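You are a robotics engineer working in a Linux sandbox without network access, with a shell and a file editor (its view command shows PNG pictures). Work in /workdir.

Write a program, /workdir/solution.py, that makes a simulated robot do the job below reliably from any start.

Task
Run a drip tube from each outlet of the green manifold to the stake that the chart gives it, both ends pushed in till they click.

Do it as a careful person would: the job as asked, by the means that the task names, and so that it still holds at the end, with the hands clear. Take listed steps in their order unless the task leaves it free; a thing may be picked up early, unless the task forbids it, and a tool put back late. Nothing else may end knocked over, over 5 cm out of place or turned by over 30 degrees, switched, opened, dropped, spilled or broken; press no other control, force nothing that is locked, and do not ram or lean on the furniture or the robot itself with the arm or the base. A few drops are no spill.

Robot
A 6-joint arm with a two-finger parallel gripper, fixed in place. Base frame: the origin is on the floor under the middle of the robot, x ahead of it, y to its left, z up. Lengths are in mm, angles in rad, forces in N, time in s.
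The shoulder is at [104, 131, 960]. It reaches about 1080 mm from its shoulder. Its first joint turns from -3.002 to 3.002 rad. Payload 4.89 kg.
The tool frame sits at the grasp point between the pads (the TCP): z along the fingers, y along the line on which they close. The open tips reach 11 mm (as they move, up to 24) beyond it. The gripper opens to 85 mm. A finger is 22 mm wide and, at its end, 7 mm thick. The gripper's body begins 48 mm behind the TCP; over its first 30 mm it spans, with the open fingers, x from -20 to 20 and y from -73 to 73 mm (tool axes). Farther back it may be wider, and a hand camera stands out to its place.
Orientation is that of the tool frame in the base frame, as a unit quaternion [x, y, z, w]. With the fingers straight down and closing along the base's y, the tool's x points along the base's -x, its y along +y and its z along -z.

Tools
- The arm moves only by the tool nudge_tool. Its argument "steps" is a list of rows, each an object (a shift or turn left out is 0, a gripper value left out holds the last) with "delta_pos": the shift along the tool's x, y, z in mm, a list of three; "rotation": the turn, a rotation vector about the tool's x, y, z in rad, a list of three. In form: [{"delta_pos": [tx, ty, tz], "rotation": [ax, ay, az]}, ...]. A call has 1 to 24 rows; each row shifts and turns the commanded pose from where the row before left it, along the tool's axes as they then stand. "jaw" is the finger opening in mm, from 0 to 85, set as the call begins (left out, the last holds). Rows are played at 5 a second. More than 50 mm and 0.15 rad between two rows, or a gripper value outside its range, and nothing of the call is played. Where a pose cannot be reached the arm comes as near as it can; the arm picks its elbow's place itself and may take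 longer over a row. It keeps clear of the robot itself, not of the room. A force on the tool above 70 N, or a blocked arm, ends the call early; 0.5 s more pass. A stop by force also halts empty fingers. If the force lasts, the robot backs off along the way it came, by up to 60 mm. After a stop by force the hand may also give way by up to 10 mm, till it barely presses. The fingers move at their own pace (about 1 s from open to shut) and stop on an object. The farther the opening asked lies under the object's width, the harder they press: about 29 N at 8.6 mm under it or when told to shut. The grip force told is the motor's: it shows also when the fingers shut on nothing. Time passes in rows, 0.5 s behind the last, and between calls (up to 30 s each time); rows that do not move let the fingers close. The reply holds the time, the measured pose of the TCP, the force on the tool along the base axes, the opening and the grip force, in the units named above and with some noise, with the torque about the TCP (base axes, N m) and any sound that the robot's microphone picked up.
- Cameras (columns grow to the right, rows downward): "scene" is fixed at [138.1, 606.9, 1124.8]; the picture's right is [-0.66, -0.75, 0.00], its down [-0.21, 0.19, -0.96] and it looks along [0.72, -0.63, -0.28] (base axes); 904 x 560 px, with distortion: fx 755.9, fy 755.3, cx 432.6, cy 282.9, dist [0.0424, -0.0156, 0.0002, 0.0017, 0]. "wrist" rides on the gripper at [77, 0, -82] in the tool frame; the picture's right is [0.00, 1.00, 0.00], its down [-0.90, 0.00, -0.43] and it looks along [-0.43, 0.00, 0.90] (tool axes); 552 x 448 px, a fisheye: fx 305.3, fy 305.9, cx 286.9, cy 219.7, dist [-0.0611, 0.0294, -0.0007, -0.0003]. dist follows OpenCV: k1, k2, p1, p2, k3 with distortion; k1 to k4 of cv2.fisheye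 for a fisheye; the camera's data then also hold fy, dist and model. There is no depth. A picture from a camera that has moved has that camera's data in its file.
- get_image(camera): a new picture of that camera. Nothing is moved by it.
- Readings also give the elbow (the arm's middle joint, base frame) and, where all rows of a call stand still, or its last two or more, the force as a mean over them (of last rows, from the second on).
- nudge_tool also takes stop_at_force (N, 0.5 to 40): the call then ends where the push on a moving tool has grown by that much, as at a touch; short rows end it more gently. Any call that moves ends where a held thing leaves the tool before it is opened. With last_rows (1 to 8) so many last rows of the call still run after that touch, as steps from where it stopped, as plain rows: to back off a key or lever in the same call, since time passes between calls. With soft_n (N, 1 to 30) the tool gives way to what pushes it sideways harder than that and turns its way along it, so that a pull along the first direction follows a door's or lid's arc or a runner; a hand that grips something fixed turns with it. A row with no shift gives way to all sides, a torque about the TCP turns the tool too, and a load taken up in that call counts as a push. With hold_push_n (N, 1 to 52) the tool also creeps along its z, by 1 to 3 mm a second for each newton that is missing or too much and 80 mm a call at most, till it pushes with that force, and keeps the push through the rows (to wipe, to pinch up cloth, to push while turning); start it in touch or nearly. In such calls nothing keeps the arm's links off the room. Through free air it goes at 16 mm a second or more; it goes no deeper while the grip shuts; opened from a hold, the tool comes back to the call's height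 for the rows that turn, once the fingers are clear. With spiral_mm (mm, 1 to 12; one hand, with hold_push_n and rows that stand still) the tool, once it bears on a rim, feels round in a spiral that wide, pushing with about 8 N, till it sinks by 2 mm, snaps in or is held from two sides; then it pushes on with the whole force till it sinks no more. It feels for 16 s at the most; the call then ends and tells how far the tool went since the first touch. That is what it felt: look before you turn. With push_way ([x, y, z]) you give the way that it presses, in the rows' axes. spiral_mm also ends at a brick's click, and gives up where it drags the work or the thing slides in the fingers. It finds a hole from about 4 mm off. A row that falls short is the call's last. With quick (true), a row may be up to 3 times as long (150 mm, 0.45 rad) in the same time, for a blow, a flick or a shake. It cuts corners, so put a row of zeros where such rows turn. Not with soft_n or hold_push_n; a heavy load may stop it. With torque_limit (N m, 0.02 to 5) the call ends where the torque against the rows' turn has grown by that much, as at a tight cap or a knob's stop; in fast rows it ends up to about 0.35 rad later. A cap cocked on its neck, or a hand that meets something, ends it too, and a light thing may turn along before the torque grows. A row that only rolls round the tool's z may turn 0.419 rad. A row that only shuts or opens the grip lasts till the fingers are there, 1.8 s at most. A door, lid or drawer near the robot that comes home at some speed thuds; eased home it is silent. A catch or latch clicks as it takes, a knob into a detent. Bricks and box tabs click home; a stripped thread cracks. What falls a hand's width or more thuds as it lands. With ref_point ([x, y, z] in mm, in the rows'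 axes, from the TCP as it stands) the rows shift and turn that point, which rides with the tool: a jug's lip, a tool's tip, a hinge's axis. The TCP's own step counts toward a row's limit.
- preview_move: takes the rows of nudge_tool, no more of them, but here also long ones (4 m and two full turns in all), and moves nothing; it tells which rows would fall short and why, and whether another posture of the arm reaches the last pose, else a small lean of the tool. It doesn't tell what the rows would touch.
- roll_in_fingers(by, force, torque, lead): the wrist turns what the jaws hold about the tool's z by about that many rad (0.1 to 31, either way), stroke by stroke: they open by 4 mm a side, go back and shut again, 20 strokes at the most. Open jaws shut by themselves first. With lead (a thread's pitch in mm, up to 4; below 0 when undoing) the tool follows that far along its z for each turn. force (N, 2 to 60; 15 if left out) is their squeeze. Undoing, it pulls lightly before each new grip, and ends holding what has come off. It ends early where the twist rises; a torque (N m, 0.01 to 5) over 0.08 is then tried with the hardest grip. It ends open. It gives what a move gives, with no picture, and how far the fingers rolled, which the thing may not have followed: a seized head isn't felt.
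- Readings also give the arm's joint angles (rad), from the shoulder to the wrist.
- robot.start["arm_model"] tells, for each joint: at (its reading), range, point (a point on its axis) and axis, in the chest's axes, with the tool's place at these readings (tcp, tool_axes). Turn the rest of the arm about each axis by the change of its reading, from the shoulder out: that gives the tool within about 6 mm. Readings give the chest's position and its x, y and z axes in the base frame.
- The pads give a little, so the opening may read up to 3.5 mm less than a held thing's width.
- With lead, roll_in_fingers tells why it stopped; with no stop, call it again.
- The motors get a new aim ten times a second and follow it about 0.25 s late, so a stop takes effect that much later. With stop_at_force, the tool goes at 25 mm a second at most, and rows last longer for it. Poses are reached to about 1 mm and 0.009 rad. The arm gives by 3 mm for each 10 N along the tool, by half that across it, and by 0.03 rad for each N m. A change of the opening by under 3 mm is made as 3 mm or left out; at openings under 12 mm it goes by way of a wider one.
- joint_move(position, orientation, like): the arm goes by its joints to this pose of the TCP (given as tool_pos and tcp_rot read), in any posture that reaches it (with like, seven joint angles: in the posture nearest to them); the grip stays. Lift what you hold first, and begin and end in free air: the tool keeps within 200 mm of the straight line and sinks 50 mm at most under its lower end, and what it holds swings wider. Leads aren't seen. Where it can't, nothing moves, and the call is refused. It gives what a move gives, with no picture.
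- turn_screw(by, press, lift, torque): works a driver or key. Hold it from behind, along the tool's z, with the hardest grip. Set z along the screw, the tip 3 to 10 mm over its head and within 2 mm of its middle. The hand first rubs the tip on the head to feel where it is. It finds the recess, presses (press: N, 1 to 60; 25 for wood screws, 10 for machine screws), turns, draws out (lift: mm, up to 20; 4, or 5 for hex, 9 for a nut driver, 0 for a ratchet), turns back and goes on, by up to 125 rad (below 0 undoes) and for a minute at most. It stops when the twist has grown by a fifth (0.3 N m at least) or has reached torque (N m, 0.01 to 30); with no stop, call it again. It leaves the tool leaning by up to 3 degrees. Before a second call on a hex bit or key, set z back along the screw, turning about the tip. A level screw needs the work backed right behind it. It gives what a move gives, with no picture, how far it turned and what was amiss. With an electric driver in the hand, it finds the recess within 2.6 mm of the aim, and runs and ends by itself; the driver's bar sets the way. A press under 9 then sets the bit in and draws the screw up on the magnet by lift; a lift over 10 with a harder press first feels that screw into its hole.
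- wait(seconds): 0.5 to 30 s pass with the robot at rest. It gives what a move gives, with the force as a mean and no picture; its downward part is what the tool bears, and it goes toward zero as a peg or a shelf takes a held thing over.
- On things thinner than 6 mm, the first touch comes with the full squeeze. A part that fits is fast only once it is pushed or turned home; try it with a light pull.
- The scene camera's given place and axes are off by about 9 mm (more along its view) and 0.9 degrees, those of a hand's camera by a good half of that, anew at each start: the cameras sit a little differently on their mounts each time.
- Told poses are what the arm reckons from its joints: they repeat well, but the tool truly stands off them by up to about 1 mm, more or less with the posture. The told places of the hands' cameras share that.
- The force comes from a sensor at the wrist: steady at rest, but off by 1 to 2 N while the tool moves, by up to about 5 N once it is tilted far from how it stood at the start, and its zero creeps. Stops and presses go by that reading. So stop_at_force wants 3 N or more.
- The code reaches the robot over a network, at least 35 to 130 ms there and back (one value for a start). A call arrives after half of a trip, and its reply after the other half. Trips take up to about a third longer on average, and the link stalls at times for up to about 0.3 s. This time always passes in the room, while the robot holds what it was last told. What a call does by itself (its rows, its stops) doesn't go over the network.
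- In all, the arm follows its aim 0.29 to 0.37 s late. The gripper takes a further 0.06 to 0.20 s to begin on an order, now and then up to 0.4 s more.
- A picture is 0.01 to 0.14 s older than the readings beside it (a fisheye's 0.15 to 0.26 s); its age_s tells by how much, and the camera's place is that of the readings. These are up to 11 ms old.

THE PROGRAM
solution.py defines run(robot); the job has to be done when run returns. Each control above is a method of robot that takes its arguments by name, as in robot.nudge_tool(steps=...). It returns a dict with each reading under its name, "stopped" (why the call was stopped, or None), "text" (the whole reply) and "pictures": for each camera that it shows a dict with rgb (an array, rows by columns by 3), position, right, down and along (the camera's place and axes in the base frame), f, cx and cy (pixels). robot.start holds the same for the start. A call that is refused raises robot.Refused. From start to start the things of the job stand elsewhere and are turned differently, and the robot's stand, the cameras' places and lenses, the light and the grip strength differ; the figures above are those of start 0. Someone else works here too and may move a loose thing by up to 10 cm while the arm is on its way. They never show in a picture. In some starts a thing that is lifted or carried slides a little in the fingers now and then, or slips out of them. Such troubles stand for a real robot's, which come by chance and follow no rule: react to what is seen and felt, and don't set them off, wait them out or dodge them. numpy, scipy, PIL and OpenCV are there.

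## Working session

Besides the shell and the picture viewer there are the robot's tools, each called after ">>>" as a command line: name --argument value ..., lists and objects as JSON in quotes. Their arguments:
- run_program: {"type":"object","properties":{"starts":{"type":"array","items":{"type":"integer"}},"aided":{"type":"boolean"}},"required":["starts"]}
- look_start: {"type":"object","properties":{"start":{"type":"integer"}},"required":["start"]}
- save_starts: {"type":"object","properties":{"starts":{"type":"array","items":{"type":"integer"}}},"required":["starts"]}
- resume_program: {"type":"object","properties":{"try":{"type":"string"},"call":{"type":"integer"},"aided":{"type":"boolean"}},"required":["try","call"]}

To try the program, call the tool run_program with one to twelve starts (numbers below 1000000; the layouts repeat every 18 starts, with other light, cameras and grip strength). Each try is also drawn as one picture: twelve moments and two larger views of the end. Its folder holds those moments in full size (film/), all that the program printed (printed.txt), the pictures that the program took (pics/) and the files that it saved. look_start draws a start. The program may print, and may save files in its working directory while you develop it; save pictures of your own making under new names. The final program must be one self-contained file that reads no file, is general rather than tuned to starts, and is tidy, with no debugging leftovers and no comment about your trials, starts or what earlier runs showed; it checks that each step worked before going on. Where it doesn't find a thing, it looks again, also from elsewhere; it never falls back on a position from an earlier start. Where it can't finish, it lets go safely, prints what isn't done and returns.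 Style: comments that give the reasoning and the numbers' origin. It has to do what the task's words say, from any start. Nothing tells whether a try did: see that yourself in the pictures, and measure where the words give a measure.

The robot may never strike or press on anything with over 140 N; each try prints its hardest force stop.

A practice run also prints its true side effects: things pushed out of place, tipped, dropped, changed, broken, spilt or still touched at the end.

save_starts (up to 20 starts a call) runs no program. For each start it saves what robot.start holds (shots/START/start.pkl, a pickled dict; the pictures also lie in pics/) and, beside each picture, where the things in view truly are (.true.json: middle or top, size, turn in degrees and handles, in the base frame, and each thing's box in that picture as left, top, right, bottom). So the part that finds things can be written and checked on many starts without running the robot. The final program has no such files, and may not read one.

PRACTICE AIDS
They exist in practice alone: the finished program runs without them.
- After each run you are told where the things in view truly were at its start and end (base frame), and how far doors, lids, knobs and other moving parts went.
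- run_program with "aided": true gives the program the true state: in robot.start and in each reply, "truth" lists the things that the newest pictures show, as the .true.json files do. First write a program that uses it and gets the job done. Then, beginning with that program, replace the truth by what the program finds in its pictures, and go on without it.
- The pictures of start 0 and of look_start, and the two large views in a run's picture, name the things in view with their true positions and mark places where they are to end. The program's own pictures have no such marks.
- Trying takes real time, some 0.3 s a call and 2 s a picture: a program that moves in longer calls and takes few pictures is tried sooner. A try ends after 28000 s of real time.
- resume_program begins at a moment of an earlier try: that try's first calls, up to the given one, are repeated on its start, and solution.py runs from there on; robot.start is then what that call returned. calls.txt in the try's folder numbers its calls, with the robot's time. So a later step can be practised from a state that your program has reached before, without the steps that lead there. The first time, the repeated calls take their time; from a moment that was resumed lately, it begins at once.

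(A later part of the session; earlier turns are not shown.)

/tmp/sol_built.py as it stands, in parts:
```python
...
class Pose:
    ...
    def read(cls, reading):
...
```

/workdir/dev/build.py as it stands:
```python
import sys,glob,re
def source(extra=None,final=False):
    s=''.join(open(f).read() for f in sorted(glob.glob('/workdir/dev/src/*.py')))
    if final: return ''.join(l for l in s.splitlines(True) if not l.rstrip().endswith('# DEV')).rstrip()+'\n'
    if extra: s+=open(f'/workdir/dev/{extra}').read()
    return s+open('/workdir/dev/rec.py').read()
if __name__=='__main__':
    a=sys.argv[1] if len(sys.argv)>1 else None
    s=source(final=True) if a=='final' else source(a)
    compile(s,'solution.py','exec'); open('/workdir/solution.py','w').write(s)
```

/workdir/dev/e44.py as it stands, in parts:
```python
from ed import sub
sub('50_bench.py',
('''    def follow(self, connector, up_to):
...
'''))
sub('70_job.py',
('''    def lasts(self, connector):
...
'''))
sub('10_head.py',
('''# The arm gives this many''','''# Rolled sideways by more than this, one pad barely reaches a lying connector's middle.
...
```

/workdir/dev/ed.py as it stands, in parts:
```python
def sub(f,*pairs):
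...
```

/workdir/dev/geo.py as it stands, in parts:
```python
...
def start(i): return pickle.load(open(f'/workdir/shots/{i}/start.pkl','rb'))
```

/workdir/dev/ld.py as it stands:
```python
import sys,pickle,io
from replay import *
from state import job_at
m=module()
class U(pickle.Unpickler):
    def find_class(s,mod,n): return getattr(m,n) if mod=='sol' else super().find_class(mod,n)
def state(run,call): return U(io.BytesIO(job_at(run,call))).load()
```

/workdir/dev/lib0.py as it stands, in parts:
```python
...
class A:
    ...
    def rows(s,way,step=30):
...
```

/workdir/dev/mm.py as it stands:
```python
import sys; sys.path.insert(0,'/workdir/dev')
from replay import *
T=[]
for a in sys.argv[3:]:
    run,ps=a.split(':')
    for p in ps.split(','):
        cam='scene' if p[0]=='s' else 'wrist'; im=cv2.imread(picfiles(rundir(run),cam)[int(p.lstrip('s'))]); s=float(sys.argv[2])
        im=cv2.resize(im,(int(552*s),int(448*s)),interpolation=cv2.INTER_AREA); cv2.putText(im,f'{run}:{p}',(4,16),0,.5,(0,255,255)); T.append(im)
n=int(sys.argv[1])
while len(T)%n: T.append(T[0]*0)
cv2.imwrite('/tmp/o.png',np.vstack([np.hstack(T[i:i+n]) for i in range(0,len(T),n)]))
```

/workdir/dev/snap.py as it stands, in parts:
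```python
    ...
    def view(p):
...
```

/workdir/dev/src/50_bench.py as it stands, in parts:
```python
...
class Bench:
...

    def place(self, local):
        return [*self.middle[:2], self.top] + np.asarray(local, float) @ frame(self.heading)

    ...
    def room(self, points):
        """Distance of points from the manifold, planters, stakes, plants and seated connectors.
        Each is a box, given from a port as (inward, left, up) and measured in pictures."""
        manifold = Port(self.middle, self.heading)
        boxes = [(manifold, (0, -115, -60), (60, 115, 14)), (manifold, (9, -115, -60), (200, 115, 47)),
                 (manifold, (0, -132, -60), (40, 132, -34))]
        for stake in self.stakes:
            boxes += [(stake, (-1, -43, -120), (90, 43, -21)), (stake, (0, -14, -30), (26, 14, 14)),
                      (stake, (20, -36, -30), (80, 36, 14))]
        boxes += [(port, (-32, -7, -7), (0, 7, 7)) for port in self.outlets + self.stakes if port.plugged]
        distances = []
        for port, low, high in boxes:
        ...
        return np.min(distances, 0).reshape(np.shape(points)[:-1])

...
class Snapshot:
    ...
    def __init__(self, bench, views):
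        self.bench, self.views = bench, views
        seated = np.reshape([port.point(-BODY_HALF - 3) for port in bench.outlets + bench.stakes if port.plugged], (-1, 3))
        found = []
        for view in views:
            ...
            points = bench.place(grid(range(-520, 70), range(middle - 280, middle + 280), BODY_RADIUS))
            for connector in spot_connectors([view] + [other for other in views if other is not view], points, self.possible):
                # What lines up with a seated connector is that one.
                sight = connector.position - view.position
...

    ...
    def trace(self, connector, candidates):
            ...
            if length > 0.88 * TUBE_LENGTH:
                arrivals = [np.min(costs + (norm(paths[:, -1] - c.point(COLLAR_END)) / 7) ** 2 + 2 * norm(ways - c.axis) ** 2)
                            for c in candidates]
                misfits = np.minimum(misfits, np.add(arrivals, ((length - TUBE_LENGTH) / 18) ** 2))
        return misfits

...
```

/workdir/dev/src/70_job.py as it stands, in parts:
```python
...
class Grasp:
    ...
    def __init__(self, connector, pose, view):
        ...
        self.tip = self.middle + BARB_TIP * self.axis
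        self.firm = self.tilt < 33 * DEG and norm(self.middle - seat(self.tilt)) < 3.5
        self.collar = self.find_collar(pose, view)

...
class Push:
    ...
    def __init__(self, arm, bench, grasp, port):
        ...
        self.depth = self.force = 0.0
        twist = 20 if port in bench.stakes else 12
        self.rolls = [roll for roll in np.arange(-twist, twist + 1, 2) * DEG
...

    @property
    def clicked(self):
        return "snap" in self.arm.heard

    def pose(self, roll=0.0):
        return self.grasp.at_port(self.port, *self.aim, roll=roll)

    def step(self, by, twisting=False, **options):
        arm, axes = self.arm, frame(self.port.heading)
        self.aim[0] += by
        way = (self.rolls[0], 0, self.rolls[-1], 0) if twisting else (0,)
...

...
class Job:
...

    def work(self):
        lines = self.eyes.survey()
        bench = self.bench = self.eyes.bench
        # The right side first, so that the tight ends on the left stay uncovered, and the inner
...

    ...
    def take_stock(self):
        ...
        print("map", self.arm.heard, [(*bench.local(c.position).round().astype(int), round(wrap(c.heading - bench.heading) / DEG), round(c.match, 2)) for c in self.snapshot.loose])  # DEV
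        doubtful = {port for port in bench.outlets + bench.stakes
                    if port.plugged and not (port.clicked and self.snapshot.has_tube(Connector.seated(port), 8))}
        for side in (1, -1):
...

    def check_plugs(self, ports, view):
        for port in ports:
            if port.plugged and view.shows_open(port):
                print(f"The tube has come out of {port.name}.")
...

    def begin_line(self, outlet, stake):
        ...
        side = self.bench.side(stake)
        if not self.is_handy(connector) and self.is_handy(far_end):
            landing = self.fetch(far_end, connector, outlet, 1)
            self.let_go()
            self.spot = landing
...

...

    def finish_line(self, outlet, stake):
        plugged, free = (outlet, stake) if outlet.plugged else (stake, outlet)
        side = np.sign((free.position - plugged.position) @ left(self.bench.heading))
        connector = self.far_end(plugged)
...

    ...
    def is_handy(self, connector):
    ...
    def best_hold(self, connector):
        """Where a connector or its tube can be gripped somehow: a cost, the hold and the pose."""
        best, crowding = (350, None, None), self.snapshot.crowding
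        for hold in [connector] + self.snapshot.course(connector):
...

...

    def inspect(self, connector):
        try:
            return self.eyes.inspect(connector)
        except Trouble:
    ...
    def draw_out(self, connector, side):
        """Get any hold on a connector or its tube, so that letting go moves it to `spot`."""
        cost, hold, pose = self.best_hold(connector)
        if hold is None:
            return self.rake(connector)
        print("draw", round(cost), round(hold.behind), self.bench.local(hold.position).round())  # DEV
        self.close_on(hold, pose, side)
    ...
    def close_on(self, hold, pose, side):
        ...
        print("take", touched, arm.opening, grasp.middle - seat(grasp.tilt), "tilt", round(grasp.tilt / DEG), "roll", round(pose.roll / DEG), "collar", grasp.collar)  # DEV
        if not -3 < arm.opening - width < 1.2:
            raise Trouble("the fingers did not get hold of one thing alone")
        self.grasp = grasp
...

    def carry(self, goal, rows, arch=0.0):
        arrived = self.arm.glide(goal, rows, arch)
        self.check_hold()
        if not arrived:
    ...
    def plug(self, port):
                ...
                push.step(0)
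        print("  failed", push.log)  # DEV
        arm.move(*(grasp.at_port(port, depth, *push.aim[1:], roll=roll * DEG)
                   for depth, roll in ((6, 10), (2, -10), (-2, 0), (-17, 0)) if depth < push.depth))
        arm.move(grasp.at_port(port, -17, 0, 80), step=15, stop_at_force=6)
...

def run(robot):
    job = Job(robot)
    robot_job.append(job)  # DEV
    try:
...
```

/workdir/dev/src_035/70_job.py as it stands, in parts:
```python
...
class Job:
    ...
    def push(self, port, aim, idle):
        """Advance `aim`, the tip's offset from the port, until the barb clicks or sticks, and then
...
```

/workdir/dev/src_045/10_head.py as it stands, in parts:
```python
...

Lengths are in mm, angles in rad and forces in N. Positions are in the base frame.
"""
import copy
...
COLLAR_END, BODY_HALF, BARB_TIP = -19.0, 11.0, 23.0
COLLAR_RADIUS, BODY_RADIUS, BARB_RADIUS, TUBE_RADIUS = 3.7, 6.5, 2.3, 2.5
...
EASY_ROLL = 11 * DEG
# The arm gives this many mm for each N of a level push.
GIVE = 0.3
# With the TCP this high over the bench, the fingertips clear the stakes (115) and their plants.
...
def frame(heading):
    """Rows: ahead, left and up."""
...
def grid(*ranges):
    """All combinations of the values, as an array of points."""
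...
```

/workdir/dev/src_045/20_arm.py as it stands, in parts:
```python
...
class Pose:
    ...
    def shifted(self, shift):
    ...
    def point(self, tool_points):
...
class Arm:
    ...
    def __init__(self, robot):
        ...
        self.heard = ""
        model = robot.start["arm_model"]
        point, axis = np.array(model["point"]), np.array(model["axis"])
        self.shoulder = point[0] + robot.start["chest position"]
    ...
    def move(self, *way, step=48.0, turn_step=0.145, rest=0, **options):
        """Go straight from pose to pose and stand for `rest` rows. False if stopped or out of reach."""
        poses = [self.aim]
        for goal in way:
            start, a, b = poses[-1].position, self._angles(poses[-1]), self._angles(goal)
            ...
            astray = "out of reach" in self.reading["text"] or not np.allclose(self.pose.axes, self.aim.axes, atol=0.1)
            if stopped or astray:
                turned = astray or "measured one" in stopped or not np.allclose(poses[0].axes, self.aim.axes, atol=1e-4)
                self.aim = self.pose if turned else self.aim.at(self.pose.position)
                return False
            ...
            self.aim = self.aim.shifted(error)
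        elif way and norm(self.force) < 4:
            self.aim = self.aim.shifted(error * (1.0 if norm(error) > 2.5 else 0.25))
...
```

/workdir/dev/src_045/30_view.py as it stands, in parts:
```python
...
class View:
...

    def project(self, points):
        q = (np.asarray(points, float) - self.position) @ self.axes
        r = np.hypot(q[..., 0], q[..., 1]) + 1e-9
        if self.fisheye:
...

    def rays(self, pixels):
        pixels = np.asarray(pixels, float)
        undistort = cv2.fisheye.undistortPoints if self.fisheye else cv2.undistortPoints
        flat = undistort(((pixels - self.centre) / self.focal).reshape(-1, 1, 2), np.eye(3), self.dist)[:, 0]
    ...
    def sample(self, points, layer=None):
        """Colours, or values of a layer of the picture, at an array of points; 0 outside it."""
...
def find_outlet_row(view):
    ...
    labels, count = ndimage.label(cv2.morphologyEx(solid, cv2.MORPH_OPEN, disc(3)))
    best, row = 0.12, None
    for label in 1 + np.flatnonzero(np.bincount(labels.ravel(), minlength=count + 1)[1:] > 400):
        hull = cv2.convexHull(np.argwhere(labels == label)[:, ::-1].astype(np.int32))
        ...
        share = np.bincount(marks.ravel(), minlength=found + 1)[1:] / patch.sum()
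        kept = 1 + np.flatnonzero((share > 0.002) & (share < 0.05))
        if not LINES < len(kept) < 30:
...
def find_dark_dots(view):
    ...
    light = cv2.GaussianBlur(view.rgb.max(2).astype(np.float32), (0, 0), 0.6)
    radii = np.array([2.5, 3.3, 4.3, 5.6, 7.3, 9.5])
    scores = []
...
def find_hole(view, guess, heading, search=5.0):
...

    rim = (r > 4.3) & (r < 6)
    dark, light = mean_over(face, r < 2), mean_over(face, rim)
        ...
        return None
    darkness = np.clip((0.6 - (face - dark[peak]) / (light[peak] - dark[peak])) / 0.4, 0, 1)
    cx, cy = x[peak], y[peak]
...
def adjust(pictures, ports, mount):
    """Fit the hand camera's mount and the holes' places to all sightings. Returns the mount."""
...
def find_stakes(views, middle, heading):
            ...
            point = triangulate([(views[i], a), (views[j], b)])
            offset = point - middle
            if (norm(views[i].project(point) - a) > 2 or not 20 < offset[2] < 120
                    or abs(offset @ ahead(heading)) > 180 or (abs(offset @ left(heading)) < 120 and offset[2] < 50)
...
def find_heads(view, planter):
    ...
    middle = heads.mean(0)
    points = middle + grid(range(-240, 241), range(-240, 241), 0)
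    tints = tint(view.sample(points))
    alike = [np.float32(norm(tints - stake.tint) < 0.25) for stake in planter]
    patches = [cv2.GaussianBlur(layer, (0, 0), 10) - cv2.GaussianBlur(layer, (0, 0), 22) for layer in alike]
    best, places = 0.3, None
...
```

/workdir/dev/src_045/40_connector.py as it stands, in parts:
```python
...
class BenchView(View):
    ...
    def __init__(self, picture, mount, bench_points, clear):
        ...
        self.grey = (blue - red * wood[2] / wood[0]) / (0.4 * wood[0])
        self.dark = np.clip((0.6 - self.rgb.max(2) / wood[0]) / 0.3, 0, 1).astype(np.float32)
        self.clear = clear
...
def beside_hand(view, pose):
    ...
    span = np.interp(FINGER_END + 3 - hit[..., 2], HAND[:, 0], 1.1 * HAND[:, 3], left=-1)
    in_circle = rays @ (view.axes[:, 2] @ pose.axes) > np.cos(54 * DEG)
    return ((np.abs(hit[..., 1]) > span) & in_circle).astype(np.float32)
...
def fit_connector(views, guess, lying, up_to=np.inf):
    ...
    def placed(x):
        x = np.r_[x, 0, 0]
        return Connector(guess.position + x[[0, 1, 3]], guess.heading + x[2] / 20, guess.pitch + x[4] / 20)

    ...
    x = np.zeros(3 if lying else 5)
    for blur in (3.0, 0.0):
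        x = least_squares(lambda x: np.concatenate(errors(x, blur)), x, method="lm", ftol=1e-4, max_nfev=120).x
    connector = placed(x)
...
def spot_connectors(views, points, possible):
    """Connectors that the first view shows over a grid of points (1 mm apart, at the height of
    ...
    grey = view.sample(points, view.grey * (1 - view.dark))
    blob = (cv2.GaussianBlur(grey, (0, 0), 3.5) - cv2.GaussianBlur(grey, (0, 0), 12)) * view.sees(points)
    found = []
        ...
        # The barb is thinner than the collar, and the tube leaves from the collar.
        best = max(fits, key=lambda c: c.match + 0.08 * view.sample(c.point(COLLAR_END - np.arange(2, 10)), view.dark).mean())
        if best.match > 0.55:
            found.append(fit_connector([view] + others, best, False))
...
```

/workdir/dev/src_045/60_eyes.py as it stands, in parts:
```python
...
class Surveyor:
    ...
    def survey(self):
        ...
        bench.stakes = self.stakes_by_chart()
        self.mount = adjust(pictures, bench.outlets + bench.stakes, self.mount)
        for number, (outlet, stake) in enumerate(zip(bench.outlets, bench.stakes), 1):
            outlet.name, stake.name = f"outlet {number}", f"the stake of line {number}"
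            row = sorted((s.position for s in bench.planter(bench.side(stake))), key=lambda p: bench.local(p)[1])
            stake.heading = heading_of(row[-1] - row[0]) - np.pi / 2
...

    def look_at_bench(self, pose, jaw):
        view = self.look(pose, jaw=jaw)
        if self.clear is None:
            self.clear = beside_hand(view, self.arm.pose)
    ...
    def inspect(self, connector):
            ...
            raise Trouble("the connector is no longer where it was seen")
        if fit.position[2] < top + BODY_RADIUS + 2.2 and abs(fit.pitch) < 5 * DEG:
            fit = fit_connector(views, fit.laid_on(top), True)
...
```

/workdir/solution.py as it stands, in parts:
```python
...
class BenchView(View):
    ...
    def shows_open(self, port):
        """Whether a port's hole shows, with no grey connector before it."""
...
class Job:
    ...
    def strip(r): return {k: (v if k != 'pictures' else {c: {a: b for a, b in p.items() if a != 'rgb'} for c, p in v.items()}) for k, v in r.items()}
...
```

```bash
cd /workdir/dev; python3 brief.py 45 | cut -c1-230; ls ../runs/045_start125 ../runs/045_start125/film
```

```text
== 45_109
o3 s3 o5 s5 o6 s6 <draw 2 0 -97 137 6> o4 s4 o1 s1 o2 s2 | c778 p156 All lines are run, and every end has clicked. |  | 
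== 45_111
o3 s3 o5 s5? P o6 P s6 P | c438 p91 SB 4: the connector sits badly in the fingers. | A [-37. 109. 6.] [ -62. -348. 6.] 74 0 wait 0 [0,  | True 12.7 [-0.06 0. 3.64] tilt 14 roll -10 collar -18.7
P o4 P s4 P o1 P s1 P o2 P s2 P Q5! | c876 p175 All lines are run, and every end has clicked. |  | 
== 45_113
o3 s3 o5 s5? P o6 P s6 P o4 P s4? P P o1 P P s1 P P o2 P P s2 P P Q5! Q4! | c907 p175 All lines are run, and every end has clicked. |  | 
== 45_117
o3 s3? P o5 P s5 P | c356 p78 SB 6: the connector sits badly in the fingers. | A [-38. 252. 6.] [ -58. -199. 6.] 70 8 wait 2 [2,  | True 12.8 [-0.94 0. 3.87] tilt 3 roll 0 collar -19.25
P o6 P s6 P o4 P s4? P P o1 P P s1 P P o2 P P s2 P P Q3.! Q4! | c1008 p195 All lines are run, and every end has clicked. |  | 
== 45_118
<rake 10 -31 134 2]> <draw 0 0 -46 321 6> o3 s3 o5 s5 o6 s6? P <draw 0 0 -75 201 6> P o4 P s4 P <draw 0 0 -130 240 6> P o1 P s1 P o2 P s2 P Q6! | c957 p199 All lines are run, and every end has clicked. |  | 
== 45_120
o3 s3 o5 s5 o6 s6? P o4 P s4 P o1 P s1? P P o2 P P s2? P P Q6! Q1! Q2! | c950 p175 All lines are run, and every end has clicked. |  | 
== 45_122
o3 s3 o5 s5 o6 s6 <draw 0 0 -150 97 6> o4 s4 <draw 0 0 -51 258 6> | c560 p117 SB 1: the fingers did not get hold of one thing alone. | A [-52. 258. 6.] [ -75. -200. 6.] 155 0 wait 0 [0, | True 0.0 [ 0.02 0. 10.13] tilt 4 roll -20 
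<draw 75 51 -52 207 > | c640 p134 SB 1: the connector was pushed out of the fingers. | A [-72. 261. 6.] [ -85. -187. 6.] 7 0 wait 0 [0, 2 | True 12.9 [ 0.27 -0. 1.61] tilt 24 roll 0 collar -19.5
o1 s1? P o2 P s2 P Q1! | c930 p193 All lines are run, and every end has clicked. |  | 
== 45_125
o3 s3 o5 s5? P <draw 14 -35 -278 128> P o6 P s6 P o4 P s4 P o1 P s1 P o2 P s2 P Q5! | c925 p183 All lines are run, and every end has clicked. |  | 
../runs/045_start125:
calls.txt
film
film.png
log.pkl
out.txt
pics
printed.txt
solution.py

../runs/045_start125/film:
00_0s.png
01_98s.png
02_153s.png
03_319s.png
04_604s.png
05_799s.png
06_1042s.png
07_1286s.png
08_1607s.png
09_2026s.png
10_2053s.png
11_2372s.png
```

```bash
cd /workdir/dev; grep -E "^\[c(6[0-9][0-9]|70[0-9]) " ../runs/045_start122/out.txt | cut -c1-420; python3 calls.py 45_122 618 643 0 | cut -c1-90
```

```text
[c600 p130 1555s] map snap [(-72, 261, 6, 54, 0.96), (-85, -187, 6, -78, 0.94), (-250, 250, 6, 111, 0.94), (-273, -194, 6, -108, 0.91)]
[c600 p130 1555s] A [-72. 261.   6.] [ -85. -187.    6.] 7 0 wait 0 [0, 2]
[c604 p132 1577s] inspect [-71.95 260.47   8.39] 4.7 0.95 [ 0.46 -0.06  1.89]
[c611 p133 1589s] take True 12.9 [ 0.27 -0.    1.61] tilt 24 roll 0 collar -19.5
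[c615 p133 1621s] lift True 12.9 [ 4.2 -0.1  3.8] None
[c616 p133 1621s] landing [-187.    420.18    6.5 ] 50 0.0
[c622 p134 1639s] before outlet 1 -0.25 None
[c640 p134 1675s] Setback on the line from outlet 1: the connector was pushed out of the fingers.
[c653 p139 1695s] map  [(-113, -34, 6, -84, 0.96), (-219, 403, 6, 89, 0.93), (-250, 250, 6, 111, 0.93), (-273, -194, 6, -108, 0.91)]
[c653 p139 1695s] A [-219.  403.    6.] [-113.  -34.    6.] 72 0 wait 2 [2, 2]
[c657 p141 1715s] inspect [-218.7   402.93    7.68] 2.1 0.93 [0.22 0.14 1.18]
[c664 p142 1727s] take True 12.9 [-0.32  0.    1.05] tilt 4 roll 0 collar -19.75
[c668 p142 1759s] lift True 12.9 [3.5 0.5 3.6] None
[c669 p142 1759s] landing [-172.    420.18    6.5 ] 50 0.0
[c675 p143 1777s] before outlet 1 0.25 [0.01 0.09 0.  ]
[c692 p144 1810s]   log [(-2.0, 0, -2.8, -0.1, -0.2, 0.7, -0.5, 0.2), (-1.2, 0, -1.4, -0.0, -0.1, 0.1, -0.9, -0.2), (-0.4, 0, -0.6, 0.4, -0.1, 0.5, -0.6, -0.4), (0.4, 0, -0.6, 0.4, -0.1, 0.4, -0.6, -0.3), (1.2, 0, 0.7, 0.0, -0.1, 0.0, 0.0, -0.1), (2.0, 0, 1.6, 0.1, 0.4, 0.7, -0.4, 0.3), (2.8, 0, 2.3, -0.1, -0.3, 1.9, 2.3, 1.4), (3.6, 0, 2.6, -0.1, -0.2, 3.0, 2.2, 2.0), (4.4, 0, 4.5, -0.3, -0.5, 3.1, 0.6, 1.0), (6.4, 
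[c692 p144 1810s] pushed outlet 1 snap 13.1 slid -0.25 [12.61 -0.8  -0.09] [ 2.4  -1.19  1.78]
[c705 p149 1830s] map snap [(-171, 417, 6, 57, 0.95), (-250, 250, 6, 110, 0.93), (-273, -194, 6, -108, 0.91)]
[c705 p149 1830s] B (array([-171.,  417.,    6.]), 57) [   5.93  266.48 1669.1 ]
[c709 p151 1849s] inspect [-170.64  416.94    7.87] 4.4 0.96 [0.19 0.26 1.37]
620 24   [-76.  45. 107.] 0 25 0 [ 3. -0.  3.] 12.9 [-0.3  0.7  0.   1.6  2.7  1.5 -0.2] 
621 13   [-51.  90.  62.] 0 24 0 [3. 0. 3.] 12.9 [-0.2  0.8  0.   1.5  2.8  1.5 -0.1] 
623 7   [-38.  90.  61.] 0 24 0 [ 3. -0.  2.] 12.9 [-0.2  0.8  0.   1.5  2.8  1.5 -0.1] 
624 7   [-38.  90.  62.] 0 24 0 [3. 0. 2.] 12.9 [-0.2  0.9  0.   1.5  2.8  1.5 -0.1] 
625 7   [-36.  91.  61.] 0 24 0 [ 3. -0.  3.] 12.9 [-0.2  0.9  0.   1.5  2.8  1.5 -0.1] 
626 6   [-36.  91.  62.] 0 24 0 [ 3. -0.  3.] 12.9 [-0.2  0.9  0.   1.5  2.8  1.5 -0.1] 
627 7   [-36.  90.  61.] 0 24 0 [-2.  1.  3.] 12.9 [-0.2  0.9  0.   1.5  2.7  1.5 -0.1] 
628 7   [-36.  90.  61.] 0 24 0 [-1.  0.  4.] 12.9 [-0.2  0.9  0.   1.5  2.7  1.5 -0.1] 
629 8   [-35.  90.  61.] 0 24 0 [-6.  1.  2.] 12.9 [-0.2  0.9  0.   1.5  2.7  1.5 -0.1] 
630 4   [-39.  90.  62.] 0 24 0 [3. 1. 2.] 12.9 [-0.2  0.8  0.   1.5  2.8  1.5 -0.1] 
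631 4   [-38.  91.  64.] 0 24 0 [ 2. -0.  2.] 12.9 [-0.2  0.8  0.   1.5  2.7  1.5 -0.1] 
632 6   [-37.  90.  63.] 0 24 0 [2. 0. 2.] 12.9 [-0.2  0.8  0.   1.5  2.7  1.5 -0.1] 
633 6   [-37.  90.  63.] 0 24 0 [ 2. -0.  2.] 12.9 [-0.2  0.9  0.   1.5  2.7  1.5 -0.1] 
634 6   [-36.  90.  63.] 0 24 0 [2. 0. 2.] 12.9 [-0.2  0.9  0.   1.5  2.7  1.5 -0.1] 
635 7   [-36.  90.  63.] 0 24 0 [-0. -0.  1.] 12.9 [-0.2  0.9  0.   1.5  2.7  1.5 -0.1] 
636 7   [-36.  90.  63.] 0 24 0 [-3.  1.  2.] 12.9 [-0.2  0.9  0.   1.5  2.7  1.5 -0.1] 
637 8   [-35.  90.  63.] 0 24 0 [-6.  0.  2.] 12.9 [-0.2  0.9  0.   1.5  2.7  1.5 -0.1] 
638 4   [-34.  90.  63.] 0 24 0 [-7.  1.  2.] 12.9 [-0.2  0.9  0.   1.5  2.7  1.5 -0.1] 
639 4   [-32.  90.  62.] 0 24 0 [-7.  1.  1.] 12.4 [-0.2  0.9  0.   1.4  2.7  1.5 -0.1] 
640 4   [-27.  90.  63.] 0 24 0 [2. 0. 3.] 0.0 [-0.2  0.9  0.   1.4  2.7  1.5 -0.1] 
641 3 22.0  [-27.  90.  63.] 0 24 0 [2. 0. 3.] 22.1 [-0.2  0.9  0.   1.4  2.7  1.5 -0.1] 
642 3   [-45.  90. 101.] 0 24 0 [ 2. -0.  2.] 22.1 [-0.2  0.8  0.   1.5  2.7  1.5 -0.1] 
643 3   [-45.  90. 165.] 0 24 0 [ 2. -0.  2.] 22.1 [-0.2  0.7  0.   1.5  2.6  1.5 -0.1] 
```

View /workdir/runs/045_start122/film.png

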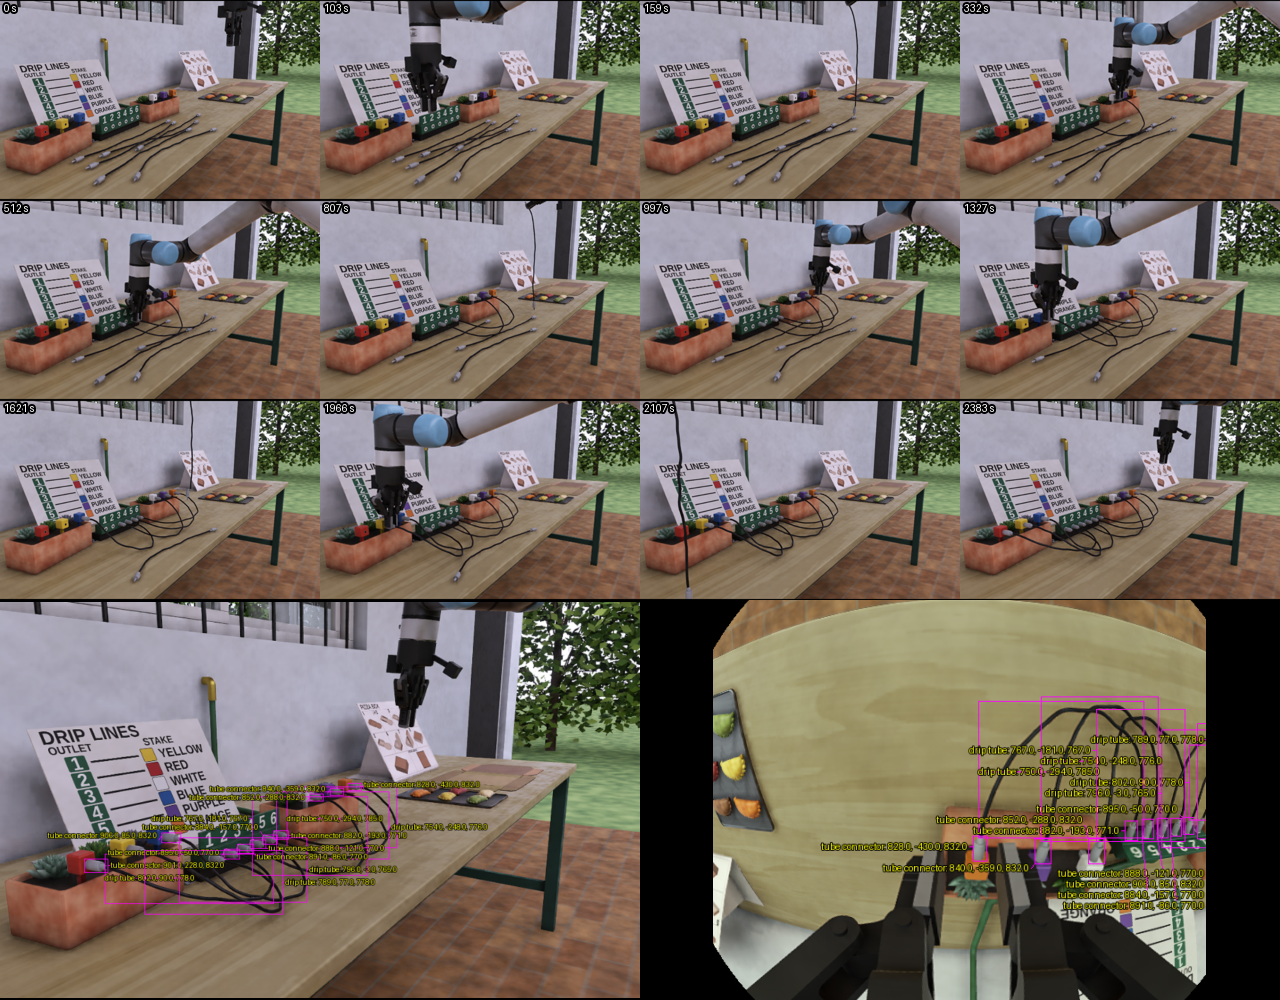

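```bash
cd /workdir/dev; cat > t_tilt.py <<'E'
import glob,re,collections
S=collections.defaultdict(list)
for d in sorted(glob.glob('/workdir/runs/0*_start*')):
    n=int(d.split('/')[-1][:3])
    if n<38: continue
    try: L=open(d+'/out.txt').read().split('\n')
    except: continue
    take=None; port=None
    for l in L:
        if '] take' in l: take=l; port=None
        elif '] before' in l: port='outlet' if 'before outlet' in l else 'stake'
        elif take and port and ('] pushed' in l and ('snap' in l or port=='stake') or 'Setback' in l):
            t,r=map(int,re.search(r'tilt (-?\d+) roll (-?\d+)',take).groups()); dz=float(re.search(r'([-\d.]+) *\] tilt',take)[1])
            ok='pushed ' in l and 'Setback' not in l
            S[port,t//5*5].append(ok)
            if not ok: print(d[-12:],port,t,r,dz,l.split(': ')[-1])
            take=None
for k in sorted(S): print(k,sum(S[k]),len(S[k]))
E
python3 t_tilt.py; python3 mm.py 3 0.9 45_122:132,133,134
```

```text
/038_start23 outlet 4 0 1.12 the connector did not go in.
/038_start24 outlet 4 0 0.94 the connector did not go in.
/038_start47 outlet 4 0 1.52 the connector did not go in.
/039_start20 outlet 14 0 1.01 the connector has slid in the fingers.
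/039_start24 outlet 14 0 0.81 the connector has slid in the fingers.
/039_start24 outlet 4 0 -2.42 the connector has slid in the fingers.
/041_start24 outlet 4 0 0.78 the connector did not go in.
/042_start41 outlet 4 0 1.51 the connector did not go in.
/042_start48 outlet 4 0 1.01 the connector did not go in.
/044_start89 outlet 4 0 0.63 the connector has slid in the fingers.
045_start122 outlet 24 0 1.61 the connector was pushed out of the fingers.
('outlet', 0) 312 320
('outlet', 5) 1 1
('outlet', 10) 13 15
('outlet', 20) 4 5
('stake', 0) 273 273
('stake', 5) 30 30
('stake', 10) 19 19
('stake', 15) 6 6
('stake', 20) 13 13
('stake', 25) 4 4
```

View /tmp/o.png

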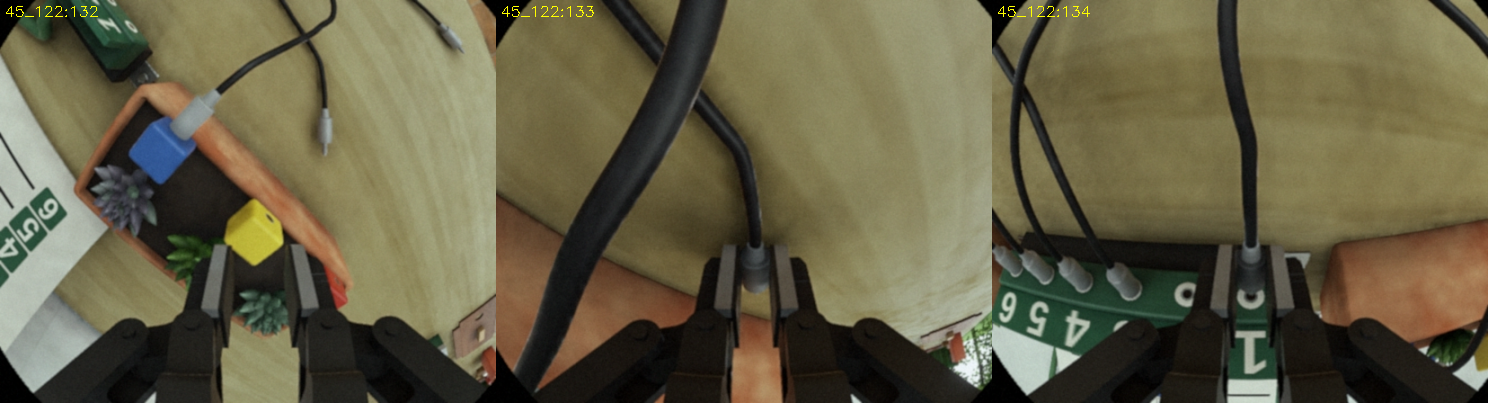

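```bash
cd /workdir/dev; python3 build.py final; python3 - <<'E'
import ast,re,collections
s=open('/workdir/solution.py').read(); t=ast.parse(s)
words=collections.Counter(re.findall(r'\w+',s))
for n in ast.walk(t):
    if isinstance(n,(ast.FunctionDef,ast.ClassDef)) and words[n.name]<2: print('unused def',n.name)
    if isinstance(n,ast.FunctionDef):
        st={x.id for x in ast.walk(n) if isinstance(x,ast.Name) and isinstance(x.ctx,ast.Store)}|{a.arg for a in n.args.args}
        ld={x.id for x in ast.walk(n) if isinstance(x,ast.Name) and isinstance(x.ctx,ast.Load)}
        u=st-ld-{'_','self','cls'}
        if u: print(n.name,u)
for n in t.body:
    if isinstance(n,ast.Assign):
        for x in ast.walk(n.targets[0]):
            if isinstance(x,ast.Name) and words[x.id]<2: print('unused const',x.id)
A=collections.Counter((x.attr,type(x.ctx).__name__) for x in ast.walk(t) if isinstance(x,ast.Attribute))
print([a for (a,c) in A if c=='Store' and (a,'Load') not in A])
print('no docstring:',[n.name for n in ast.walk(t) if isinstance(n,ast.FunctionDef) and not ast.get_docstring(n) and n.end_lineno-n.lineno>3])
print(len(s.splitlines()),len(s),'long',[(i+1,len(l)) for i,l in enumerate(s.splitlines()) if len(l)>125])
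E
grep -n -i -E "hold_push|trial|start [0-9]|earlier|DEV|debug|print\(" ../solution.py; cat ed.py; cat replay.py | head -60
```

```text
draw_out {'cost'}
[]
no docstring: ['run', '__init__', '__init__', '__init__', 'project', 'rays', 'errors', '__init__', 'errors', '__init__', '__init__', 'look_at_bench', '__init__', '__init__', 'step', '__init__', 'work', 'check_plugs', 'finish_line', 'inspect', 'carry', 'cost', 'cost']
1651 88154 long [(636, 126), (737, 126), (838, 126)]
218:        if "hold_push_n" in options:
1185:                print(f"Setback on the line from {outlet.name}: {trouble}.")
1205:                print(f"The tube has come out of {port.name}.")
1645:        print(f"Stopped: {trouble}.")
1649:        print("Not done: no tube has clicked into " + (", ".join(missing) or "any port") + ".")
1651:        print("All lines are run, and every end has clicked.")
def sub(f,*pairs):
    s=open('/workdir/dev/src/'+f).read()
    for a,b in pairs:
        assert s.count(a)==1,(f,a,s.count(a)); s=s.replace(a,b)
    open('/workdir/dev/src/'+f,'w').write(s)
import pickle,glob,cv2,numpy as np,types,sys
from build import source
np.set_printoptions(precision=2,suppress=True,linewidth=200,legacy='1.25')
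def module(extra=None):
    m=types.ModuleType('sol'); s=source(extra); open('/tmp/sol_built.py','w').write(s); exec(compile(s,'/tmp/sol_built.py','exec'),m.__dict__); return m
class End(BaseException): pass
def rundir(run):
    a=str(run).split('_')
    return glob.glob(f'/workdir/runs/{int(a[0]):03d}_'+(f'start{a[1]}' if len(a)>1 else '*'))[0]
def picfiles(d,c): return sorted(glob.glob(f'{d}/pics/*_{c}.png'),key=lambda f:int(f.split('/')[-1].split('_')[0]))
def load(f):
    import json
    p=json.load(open(f[:-4]+'.json')); p={k:(np.array(v) if isinstance(v,list) else v) for k,v in p.items()}
    p['rgb']=np.ascontiguousarray(cv2.imread(f)[...,::-1]); return p
class Replay:
    class Refused(Exception): pass
    def __init__(s,run,until=10**9):
        s.replay=True; s.dir=rundir(run); s.start,s.log=pickle.load(open(s.dir+'/log.pkl','rb')); s.i=0; s.until=until
        s.files={c:picfiles(s.dir,c) for c in ('scene','wrist')}; s.n={'scene':0,'wrist':0}; s.fill(s.start)
    def fill(s,r):
        for c,p in r['pictures'].items():
            p['rgb']=np.ascontiguousarray(cv2.imread(s.files[c][s.n[c]])[...,::-1]); s.n[c]+=1
    def __getattr__(s,name):
        def f(**k):
            if s.i>=min(len(s.log),s.until): raise End()
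            n,kk,r=s.log[s.i]; s.i+=1
            if n!=name: print('DIVERGED at',s.i,n,name); raise End()
            r=dict(r); r['pictures']={c:dict(p) for c,p in r['pictures'].items()}; s.fill(r); return r
        return f
```

```bash
cd /workdir/dev; cp ../solution.py /tmp/before_tidy.py; python3 - <<'E'
from ed import sub
sub('10_head.py',
('''Lengths are in mm, angles in rad and forces in N. Positions are in the base frame.
''','''The hand camera first measures the outlets and the stakes' sockets and reads the chart. Then,
line by line, a tube is lifted out of the heap by one connector, laid out toward its planter
and pushed into the outlet. Its other end is found by tracing the tube, and goes into the stake.

A tube has a tight end and an easy one. The manifold is fixed, while the planters slide under
a firm push, so the tight end goes to the manifold and the easy end is twisted gently into the
stake. If that is not enough, the fingers squeeze connector and stake together. An end counts
as done only once its click has been heard.

Lengths are in mm, angles in rad and forces in N. Positions are in the base frame.
'''),
('''# The arm gives this many mm for each N of a level push.
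''','''# The arm gives by up to this many mm for each N of a push, by the robot's data.
'''))

sub('20_arm.py',
('''        model = robot.start["arm_model"]
''','''        # The links' lengths come from the robot's own model, so reach is known without a call.
        model = robot.start["arm_model"]
'''),
('''        """Go straight from pose to pose and stand for `rest` rows. False if stopped or out of reach."""
''','''        """Go straight from pose to pose and stand for `rest` rows. False if stopped or out of reach.
        The default steps are just under a row's limits (50 mm, 0.15 rad); a call takes 24 rows."""
'''),
('''            if stopped or astray:
''','''            if stopped or astray:
                # The next rows count from where the tool has stopped.
'''),
('''        if "hold_push_n" in options:
            self.aim = self.aim.shifted(error)
        elif way and''','''        if way and'''))

sub('30_view.py',
('''    def project(self, points):
''','''    def project(self, points):
        """The pixels of points, by OpenCV's radial lens models."""
'''),
('''    def rays(self, pixels):
''','''    def rays(self, pixels):
        """Unit vectors from the camera through pixels."""
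'''),
('''    best, row = 0.12, None
''','''    # Each mark may be off the even spacing by 0.12 of the pitch, some 4 mm.
    best, row = 0.12, None
'''),
('''        kept = 1 + np.flatnonzero((share''','''        # A ring or a digit covers about a hundredth of the manifold.
        kept = 1 + np.flatnonzero((share'''),
('''    radii = np.array([2.5''','''    # In pixels. A hole's own radius is 2 to 6 when it is seen from 450 to 150 mm.
    radii = np.array([2.5'''),
('''    rim = (r > 4.3)''','''    # A hole is dark well inside its radius of 3 mm, and evenly light well outside it.
    rim = (r > 4.3)'''),
('''    darkness = np.clip((0.6 - (face''','''    # The middle of what is darker than halfway gives the place to a fraction of a pixel.
    darkness = np.clip((0.6 - (face'''),
('''            offset = point - middle
''','''            # Sockets stand in the planters, beside the manifold and some 60 mm above its outlets.
            offset = point - middle
'''),
('''    points = middle + grid(range(-240, 241)''','''    # Wide enough for a planter (half length 110) that someone has moved by 100 mm.
    points = middle + grid(range(-240, 241)'''),
('''    patches = [cv2.GaussianBlur(layer, (0, 0), 10)''','''    # The difference of two blurs singles out patches of a head's size, 26 mm.
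    patches = [cv2.GaussianBlur(layer, (0, 0), 10)'''))

sub('40_connector.py',
('''        self.dark = np.clip(''','''        # A tube has up to 0.3 of the wood's brightness, a shadow mostly over 0.6.
        self.dark = np.clip('''),
('''    in_circle = rays''','''    # The lens's picture fades to black beyond this angle.
    in_circle = rays'''),
('''        x = np.r_[x, 0, 0]
''','''        # Turns count as mm at the connector's ends, 20 mm from its middle.
        x = np.r_[x, 0, 0]
'''),
('''    for blur in (3.0, 0.0):
''','''    # A blurred silhouette pulls in from farther off; the sharp one then gives the place.
    for blur in (3.0, 0.0):
'''),
('''    blob = (cv2.GaussianBlur(grey''','''    # The difference of two blurs singles out patches of a body's width, 13 mm.
    blob = (cv2.GaussianBlur(grey'''))

sub('50_bench.py',
('''        seated = np.reshape([port.point(-BODY_HALF - 3) for port in bench.outlets + bench.stakes if port.plugged], (-1, 3))
''','''        seated = np.reshape([port.point(-BODY_HALF - 3) for port in bench.ports if port.plugged], (-1, 3))
'''),
('''    def place(self, local):
''','''    @property
    def ports(self):
        return self.outlets + self.stakes

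    def place(self, local):
'''),
("for port in self.outlets + self.stakes if port.plugged]","for port in self.ports if port.plugged]"),
('''            for connector in spot_connectors([view] + [other for other in views if other is not view], points, self.possible):
''','''            others = [other for other in views if other is not view]
            for connector in spot_connectors([view] + others, points, self.possible):
'''),
('''                arrivals = [np.min(costs + (norm(paths[:, -1] - c.point(COLLAR_END)) / 7) ** 2 + 2 * norm(ways - c.axis) ** 2)
                            for c in candidates]
''','''                # A miss of about a stride, or of 4 % of the length, costs as much as a step off the dark.
                arrivals = [np.min(costs + (norm(paths[:, -1] - c.point(COLLAR_END)) / 7) ** 2
                                   + 2 * norm(ways - c.axis) ** 2) for c in candidates]
'''))
sub('40_connector.py',
('''        best = max(fits, key=lambda c: c.match + 0.08 * view.sample(c.point(COLLAR_END - np.arange(2, 10)), view.dark).mean())
''','''        tube = COLLAR_END - np.arange(2, 10)
        best = max(fits, key=lambda c: c.match + 0.08 * view.sample(c.point(tube), view.dark).mean())
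'''))
sub('60_eyes.py',
("adjust(pictures, bench.outlets + bench.stakes, self.mount)","adjust(pictures, bench.ports, self.mount)"),
('''            row = sorted((s.position''','''            # The sockets face squarely out of their planter's row.
            row = sorted((s.position'''),
('''    def look_at_bench(self, pose, jaw):
''','''    def look_at_bench(self, pose, jaw):
        """A view with its layers. Most of the strip in front of the planters is bare wood."""
'''),
('''        if fit.position[2] < top + BODY_RADIUS + 2.2''','''        # Two views give the height to about 2 mm; for one that lies flat, the bench gives it better.
        if fit.position[2] < top + BODY_RADIUS + 2.2'''))
sub('70_job.py',
("doubtful = {port for port in bench.outlets + bench.stakes\n","doubtful = {port for port in bench.ports\n"),
('''        self.firm = ''','''        # Tilted more, or off its seat by over half its radius, too little of the body is between the pads.
        self.firm = '''),
('''        twist = 20 if port''','''        # In degrees either way, as far as reach and room allow. At the manifold, force does the rest.
        twist = 20 if port'''),
('''    def step(self, by, twisting=False, **options):
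''','''    def step(self, by, twisting=False, **options):
        """Feed on by so many mm, and measure at rest, where the force sensor is steady."""
'''),
('''    def work(self):
''','''    def work(self):
        """Measure the bench, put the lines in order and run them."""
'''),
('''    def check_plugs(self, ports, view):
''','''    def check_plugs(self, ports, view):
        """Put ports whose holes show again back on the list."""
'''),
('''    def finish_line(self, outlet, stake):
''','''    def finish_line(self, outlet, stake):
        """Plug in the second end of a tube."""
'''),
('''    def inspect(self, connector):
''','''    def inspect(self, connector):
        """Look at a connector just before reaching for it, since it may have been moved."""
'''),
('''    def carry(self, goal, rows, arch=0.0):
''','''    def carry(self, goal, rows, arch=0.0):
        """Glide to a pose, and check that the connector has come along."""
'''),
('''        cost, hold, pose = self.best_hold(connector)
''','''        _, hold, pose = self.best_hold(connector)
'''),
('print("draw", round(cost),','print("draw", round(_),'),
('''        if not self.is_handy(connector) and self.is_handy(far_end):
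''','''        if not self.is_handy(connector) and self.is_handy(far_end):
            # Laid out by its far end, the tube brings the tight end into the open.
'''),
('''        """Where a connector or its tube can be gripped somehow: a cost, the hold and the pose."""
''','''        """Where a connector or its tube can be gripped somehow: a cost, the hold and the pose. The cost is
        in the unit of crowding; from 350 on, as with another tube right across a stretch, there is no hold."""
'''),
('''        if not -3 < arm.opening - width < 1.2:
''','''        # The pads give by up to 3 mm; an opening over the width means a second thing or a skew hold.
        if not -3 < arm.opening - width < 1.2:
'''),
('''        print("  failed", push.log)  # DEV
''','''        print("  failed", push.log)  # DEV
        # A barb that is partly in comes out with a twist.
'''),
('''def run(robot):
''','''def run(robot):
    """Do the job, and print what is left undone."""
'''))
E
python3 build.py final; python3 - <<'E'
import ast,difflib
def norm(f):
    t=ast.parse(open(f).read())
    for n in ast.walk(t):
        if isinstance(n,(ast.FunctionDef,ast.ClassDef,ast.Module)) and ast.get_docstring(n): n.body=n.body[1:] or [ast.Pass()]
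    return ast.unparse(t).split('\n')
for l in difflib.unified_diff(norm('/tmp/before_tidy.py'),norm('/workdir/solution.py'),n=0,lineterm=''):
    if l[0] in '+-': print(l[:170])
E
cat rec.py; head -c 600 ../runs/045_start122/calls.txt; grep -n "def move_planter" -B3 ../solution.py | head; grep -n -B3 "^# ------" ../solution.py | cut -c1-60
```

```text
--- 
+++ 
-        if 'hold_push_n' in options:
-            self.aim = self.aim.shifted(error)
-        elif way and norm(self.force) < 4:
+        if way and norm(self.force) < 4:
-        best = max(fits, key=lambda c: c.match + 0.08 * view.sample(c.point(COLLAR_END - np.arange(2, 10)), view.dark).mean())
+        tube = COLLAR_END - np.arange(2, 10)
+        best = max(fits, key=lambda c: c.match + 0.08 * view.sample(c.point(tube), view.dark).mean())
+
+    @property
+    def ports(self):
+        return self.outlets + self.stakes
-        boxes += [(port, (-32, -7, -7), (0, 7, 7)) for port in self.outlets + self.stakes if port.plugged]
+        boxes += [(port, (-32, -7, -7), (0, 7, 7)) for port in self.ports if port.plugged]
-        seated = np.reshape([port.point(-BODY_HALF - 3) for port in bench.outlets + bench.stakes if port.plugged], (-1, 3))
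+        seated = np.reshape([port.point(-BODY_HALF - 3) for port in bench.ports if port.plugged], (-1, 3))
-            for connector in spot_connectors([view] + [other for other in views if other is not view], points, self.possible):
+            others = [other for other in views if other is not view]
+            for connector in spot_connectors([view] + others, points, self.possible):
-        self.mount = adjust(pictures, bench.outlets + bench.stakes, self.mount)
+        self.mount = adjust(pictures, bench.ports, self.mount)
-        doubtful = {port for port in bench.outlets + bench.stakes if port.plugged and (not (port.clicked and self.snapshot.has_tube(Connector.seated(port), 8)))}
+        doubtful = {port for port in bench.ports if port.plugged and (not (port.clicked and self.snapshot.has_tube(Connector.seated(port), 8)))}
-        cost, hold, pose = self.best_hold(connector)
+        _, hold, pose = self.best_hold(connector)

# ---- development wrapper
robot_job = []
_run = run
def run(robot):
    import pickle, builtins, traceback
    if getattr(robot, '__dict__', {}).get('replay'): return _run(robot)
    log = []; out = open('out.txt', 'w'); now=[0,0]
    def strip(r): return {k: (v if k != 'pictures' else {c: {a: b for a, b in p.items() if a != 'rgb'} for c, p in v.items()}) for k, v in r.items()}
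    class R:
        start = robot.start; Refused = robot.Refused
        def __getattr__(s, name):
            def f(**k):
                r = getattr(robot, name)(**k); log.append((name, k, strip(r)))
                now[0]=r.get('time',now[0]); now[1]+=name=='get_image' and k['camera']=='wrist'
                return r
            return f
    def p(*a, **k): builtins.print(f'[c{len(log)} p{now[1]} {now[0]:.0f}s]', *a, file=out, flush=True)
    globals()['print'] = p
    np.set_printoptions(precision=2, suppress=True, linewidth=200, legacy='1.25')
    try: _run(R())
    except Exception: out.write(traceback.format_exc()); builtins.print('EXCEPTION')
    finally:
        pickle.dump((strip(robot.start), log), open('log.pkl', 'wb')); out.close()
1 3.0 s nudge_tool
2 3.1 s get_image
3 6.1 s nudge_tool
4 6.3 s get_image
5 9.5 s nudge_tool
6 9.6 s get_image
7 13.5 s nudge_tool
8 13.6 s get_image
9 16.9 s nudge_tool
10 17.0 s get_image
11 20.2 s nudge_tool
12 20.4 s get_image
13 24.2 s nudge_tool
14 24.3 s get_image
15 27.6 s nudge_tool
16 27.7 s get_image
17 29.3 s nudge_tool
18 32.5 s nudge_tool
19 32.6 s get_image
20 35.4 s nudge_tool
21 35.5 s get_image
22 38.9 s nudge_tool
23 39.1 s get_image
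24 42.1 s nudge_tool
25 42.2 s get_image
26 47.1 s nudge_tool
27 47.3 s get_image
28 50.1 s nudge_tool
29 50.2 s get_image
30 53.6 s nudge_tool1040-        return fit
1041-
1042-
1043:def move_planter(planter, places):
92-    return np.linalg.norm(vectors, axis=-1)
93-
94-
95:# -------------------------------------------------------
--
242-        self.move(rest=2 + int(abs(self.opening - jaw) /
243-
244-
245:# ------------------------------------------------------
--
507-            return np.array([tint(cv2.getRectSubPix(rgb,
508-    return None
509-
510:# ------------------------------------------------------
--
666-
667-
668-
669:# ------------------------------------------------------
--
883-        return {connectors[i]: connectors[j] if i != j e
884-
885-
886:# ------------------------------------------------------
--
1050-        stake.heading += turn
1051-
1052-
1053:# -----------------------------------------------------
```

```bash
cd /workdir/dev; python3 - <<'E'
import glob
from ed import sub
sub('30_view.py',("(half length 110)","(half length 115)"))
for f in sorted(glob.glob('src/*.py')):
    s=open(f).read().strip('\n')+'\n\n\n'; open(f,'w').write(s)
E
python3 build.py final; rm -rf src_046; cp -r src src_046; cd ..; python3 -c "
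import re,solution
s=open('solution.py').read(); print(len(s.splitlines()), '\n\n\n\n' in s, len(re.findall(r'[^\n]\n\n\n# -----',s)), s.count('# -----'), 'open(' in s.replace('shows_open(',''))"; rm -rf __pycache__
```

```text
1699 False 6 6 False
```

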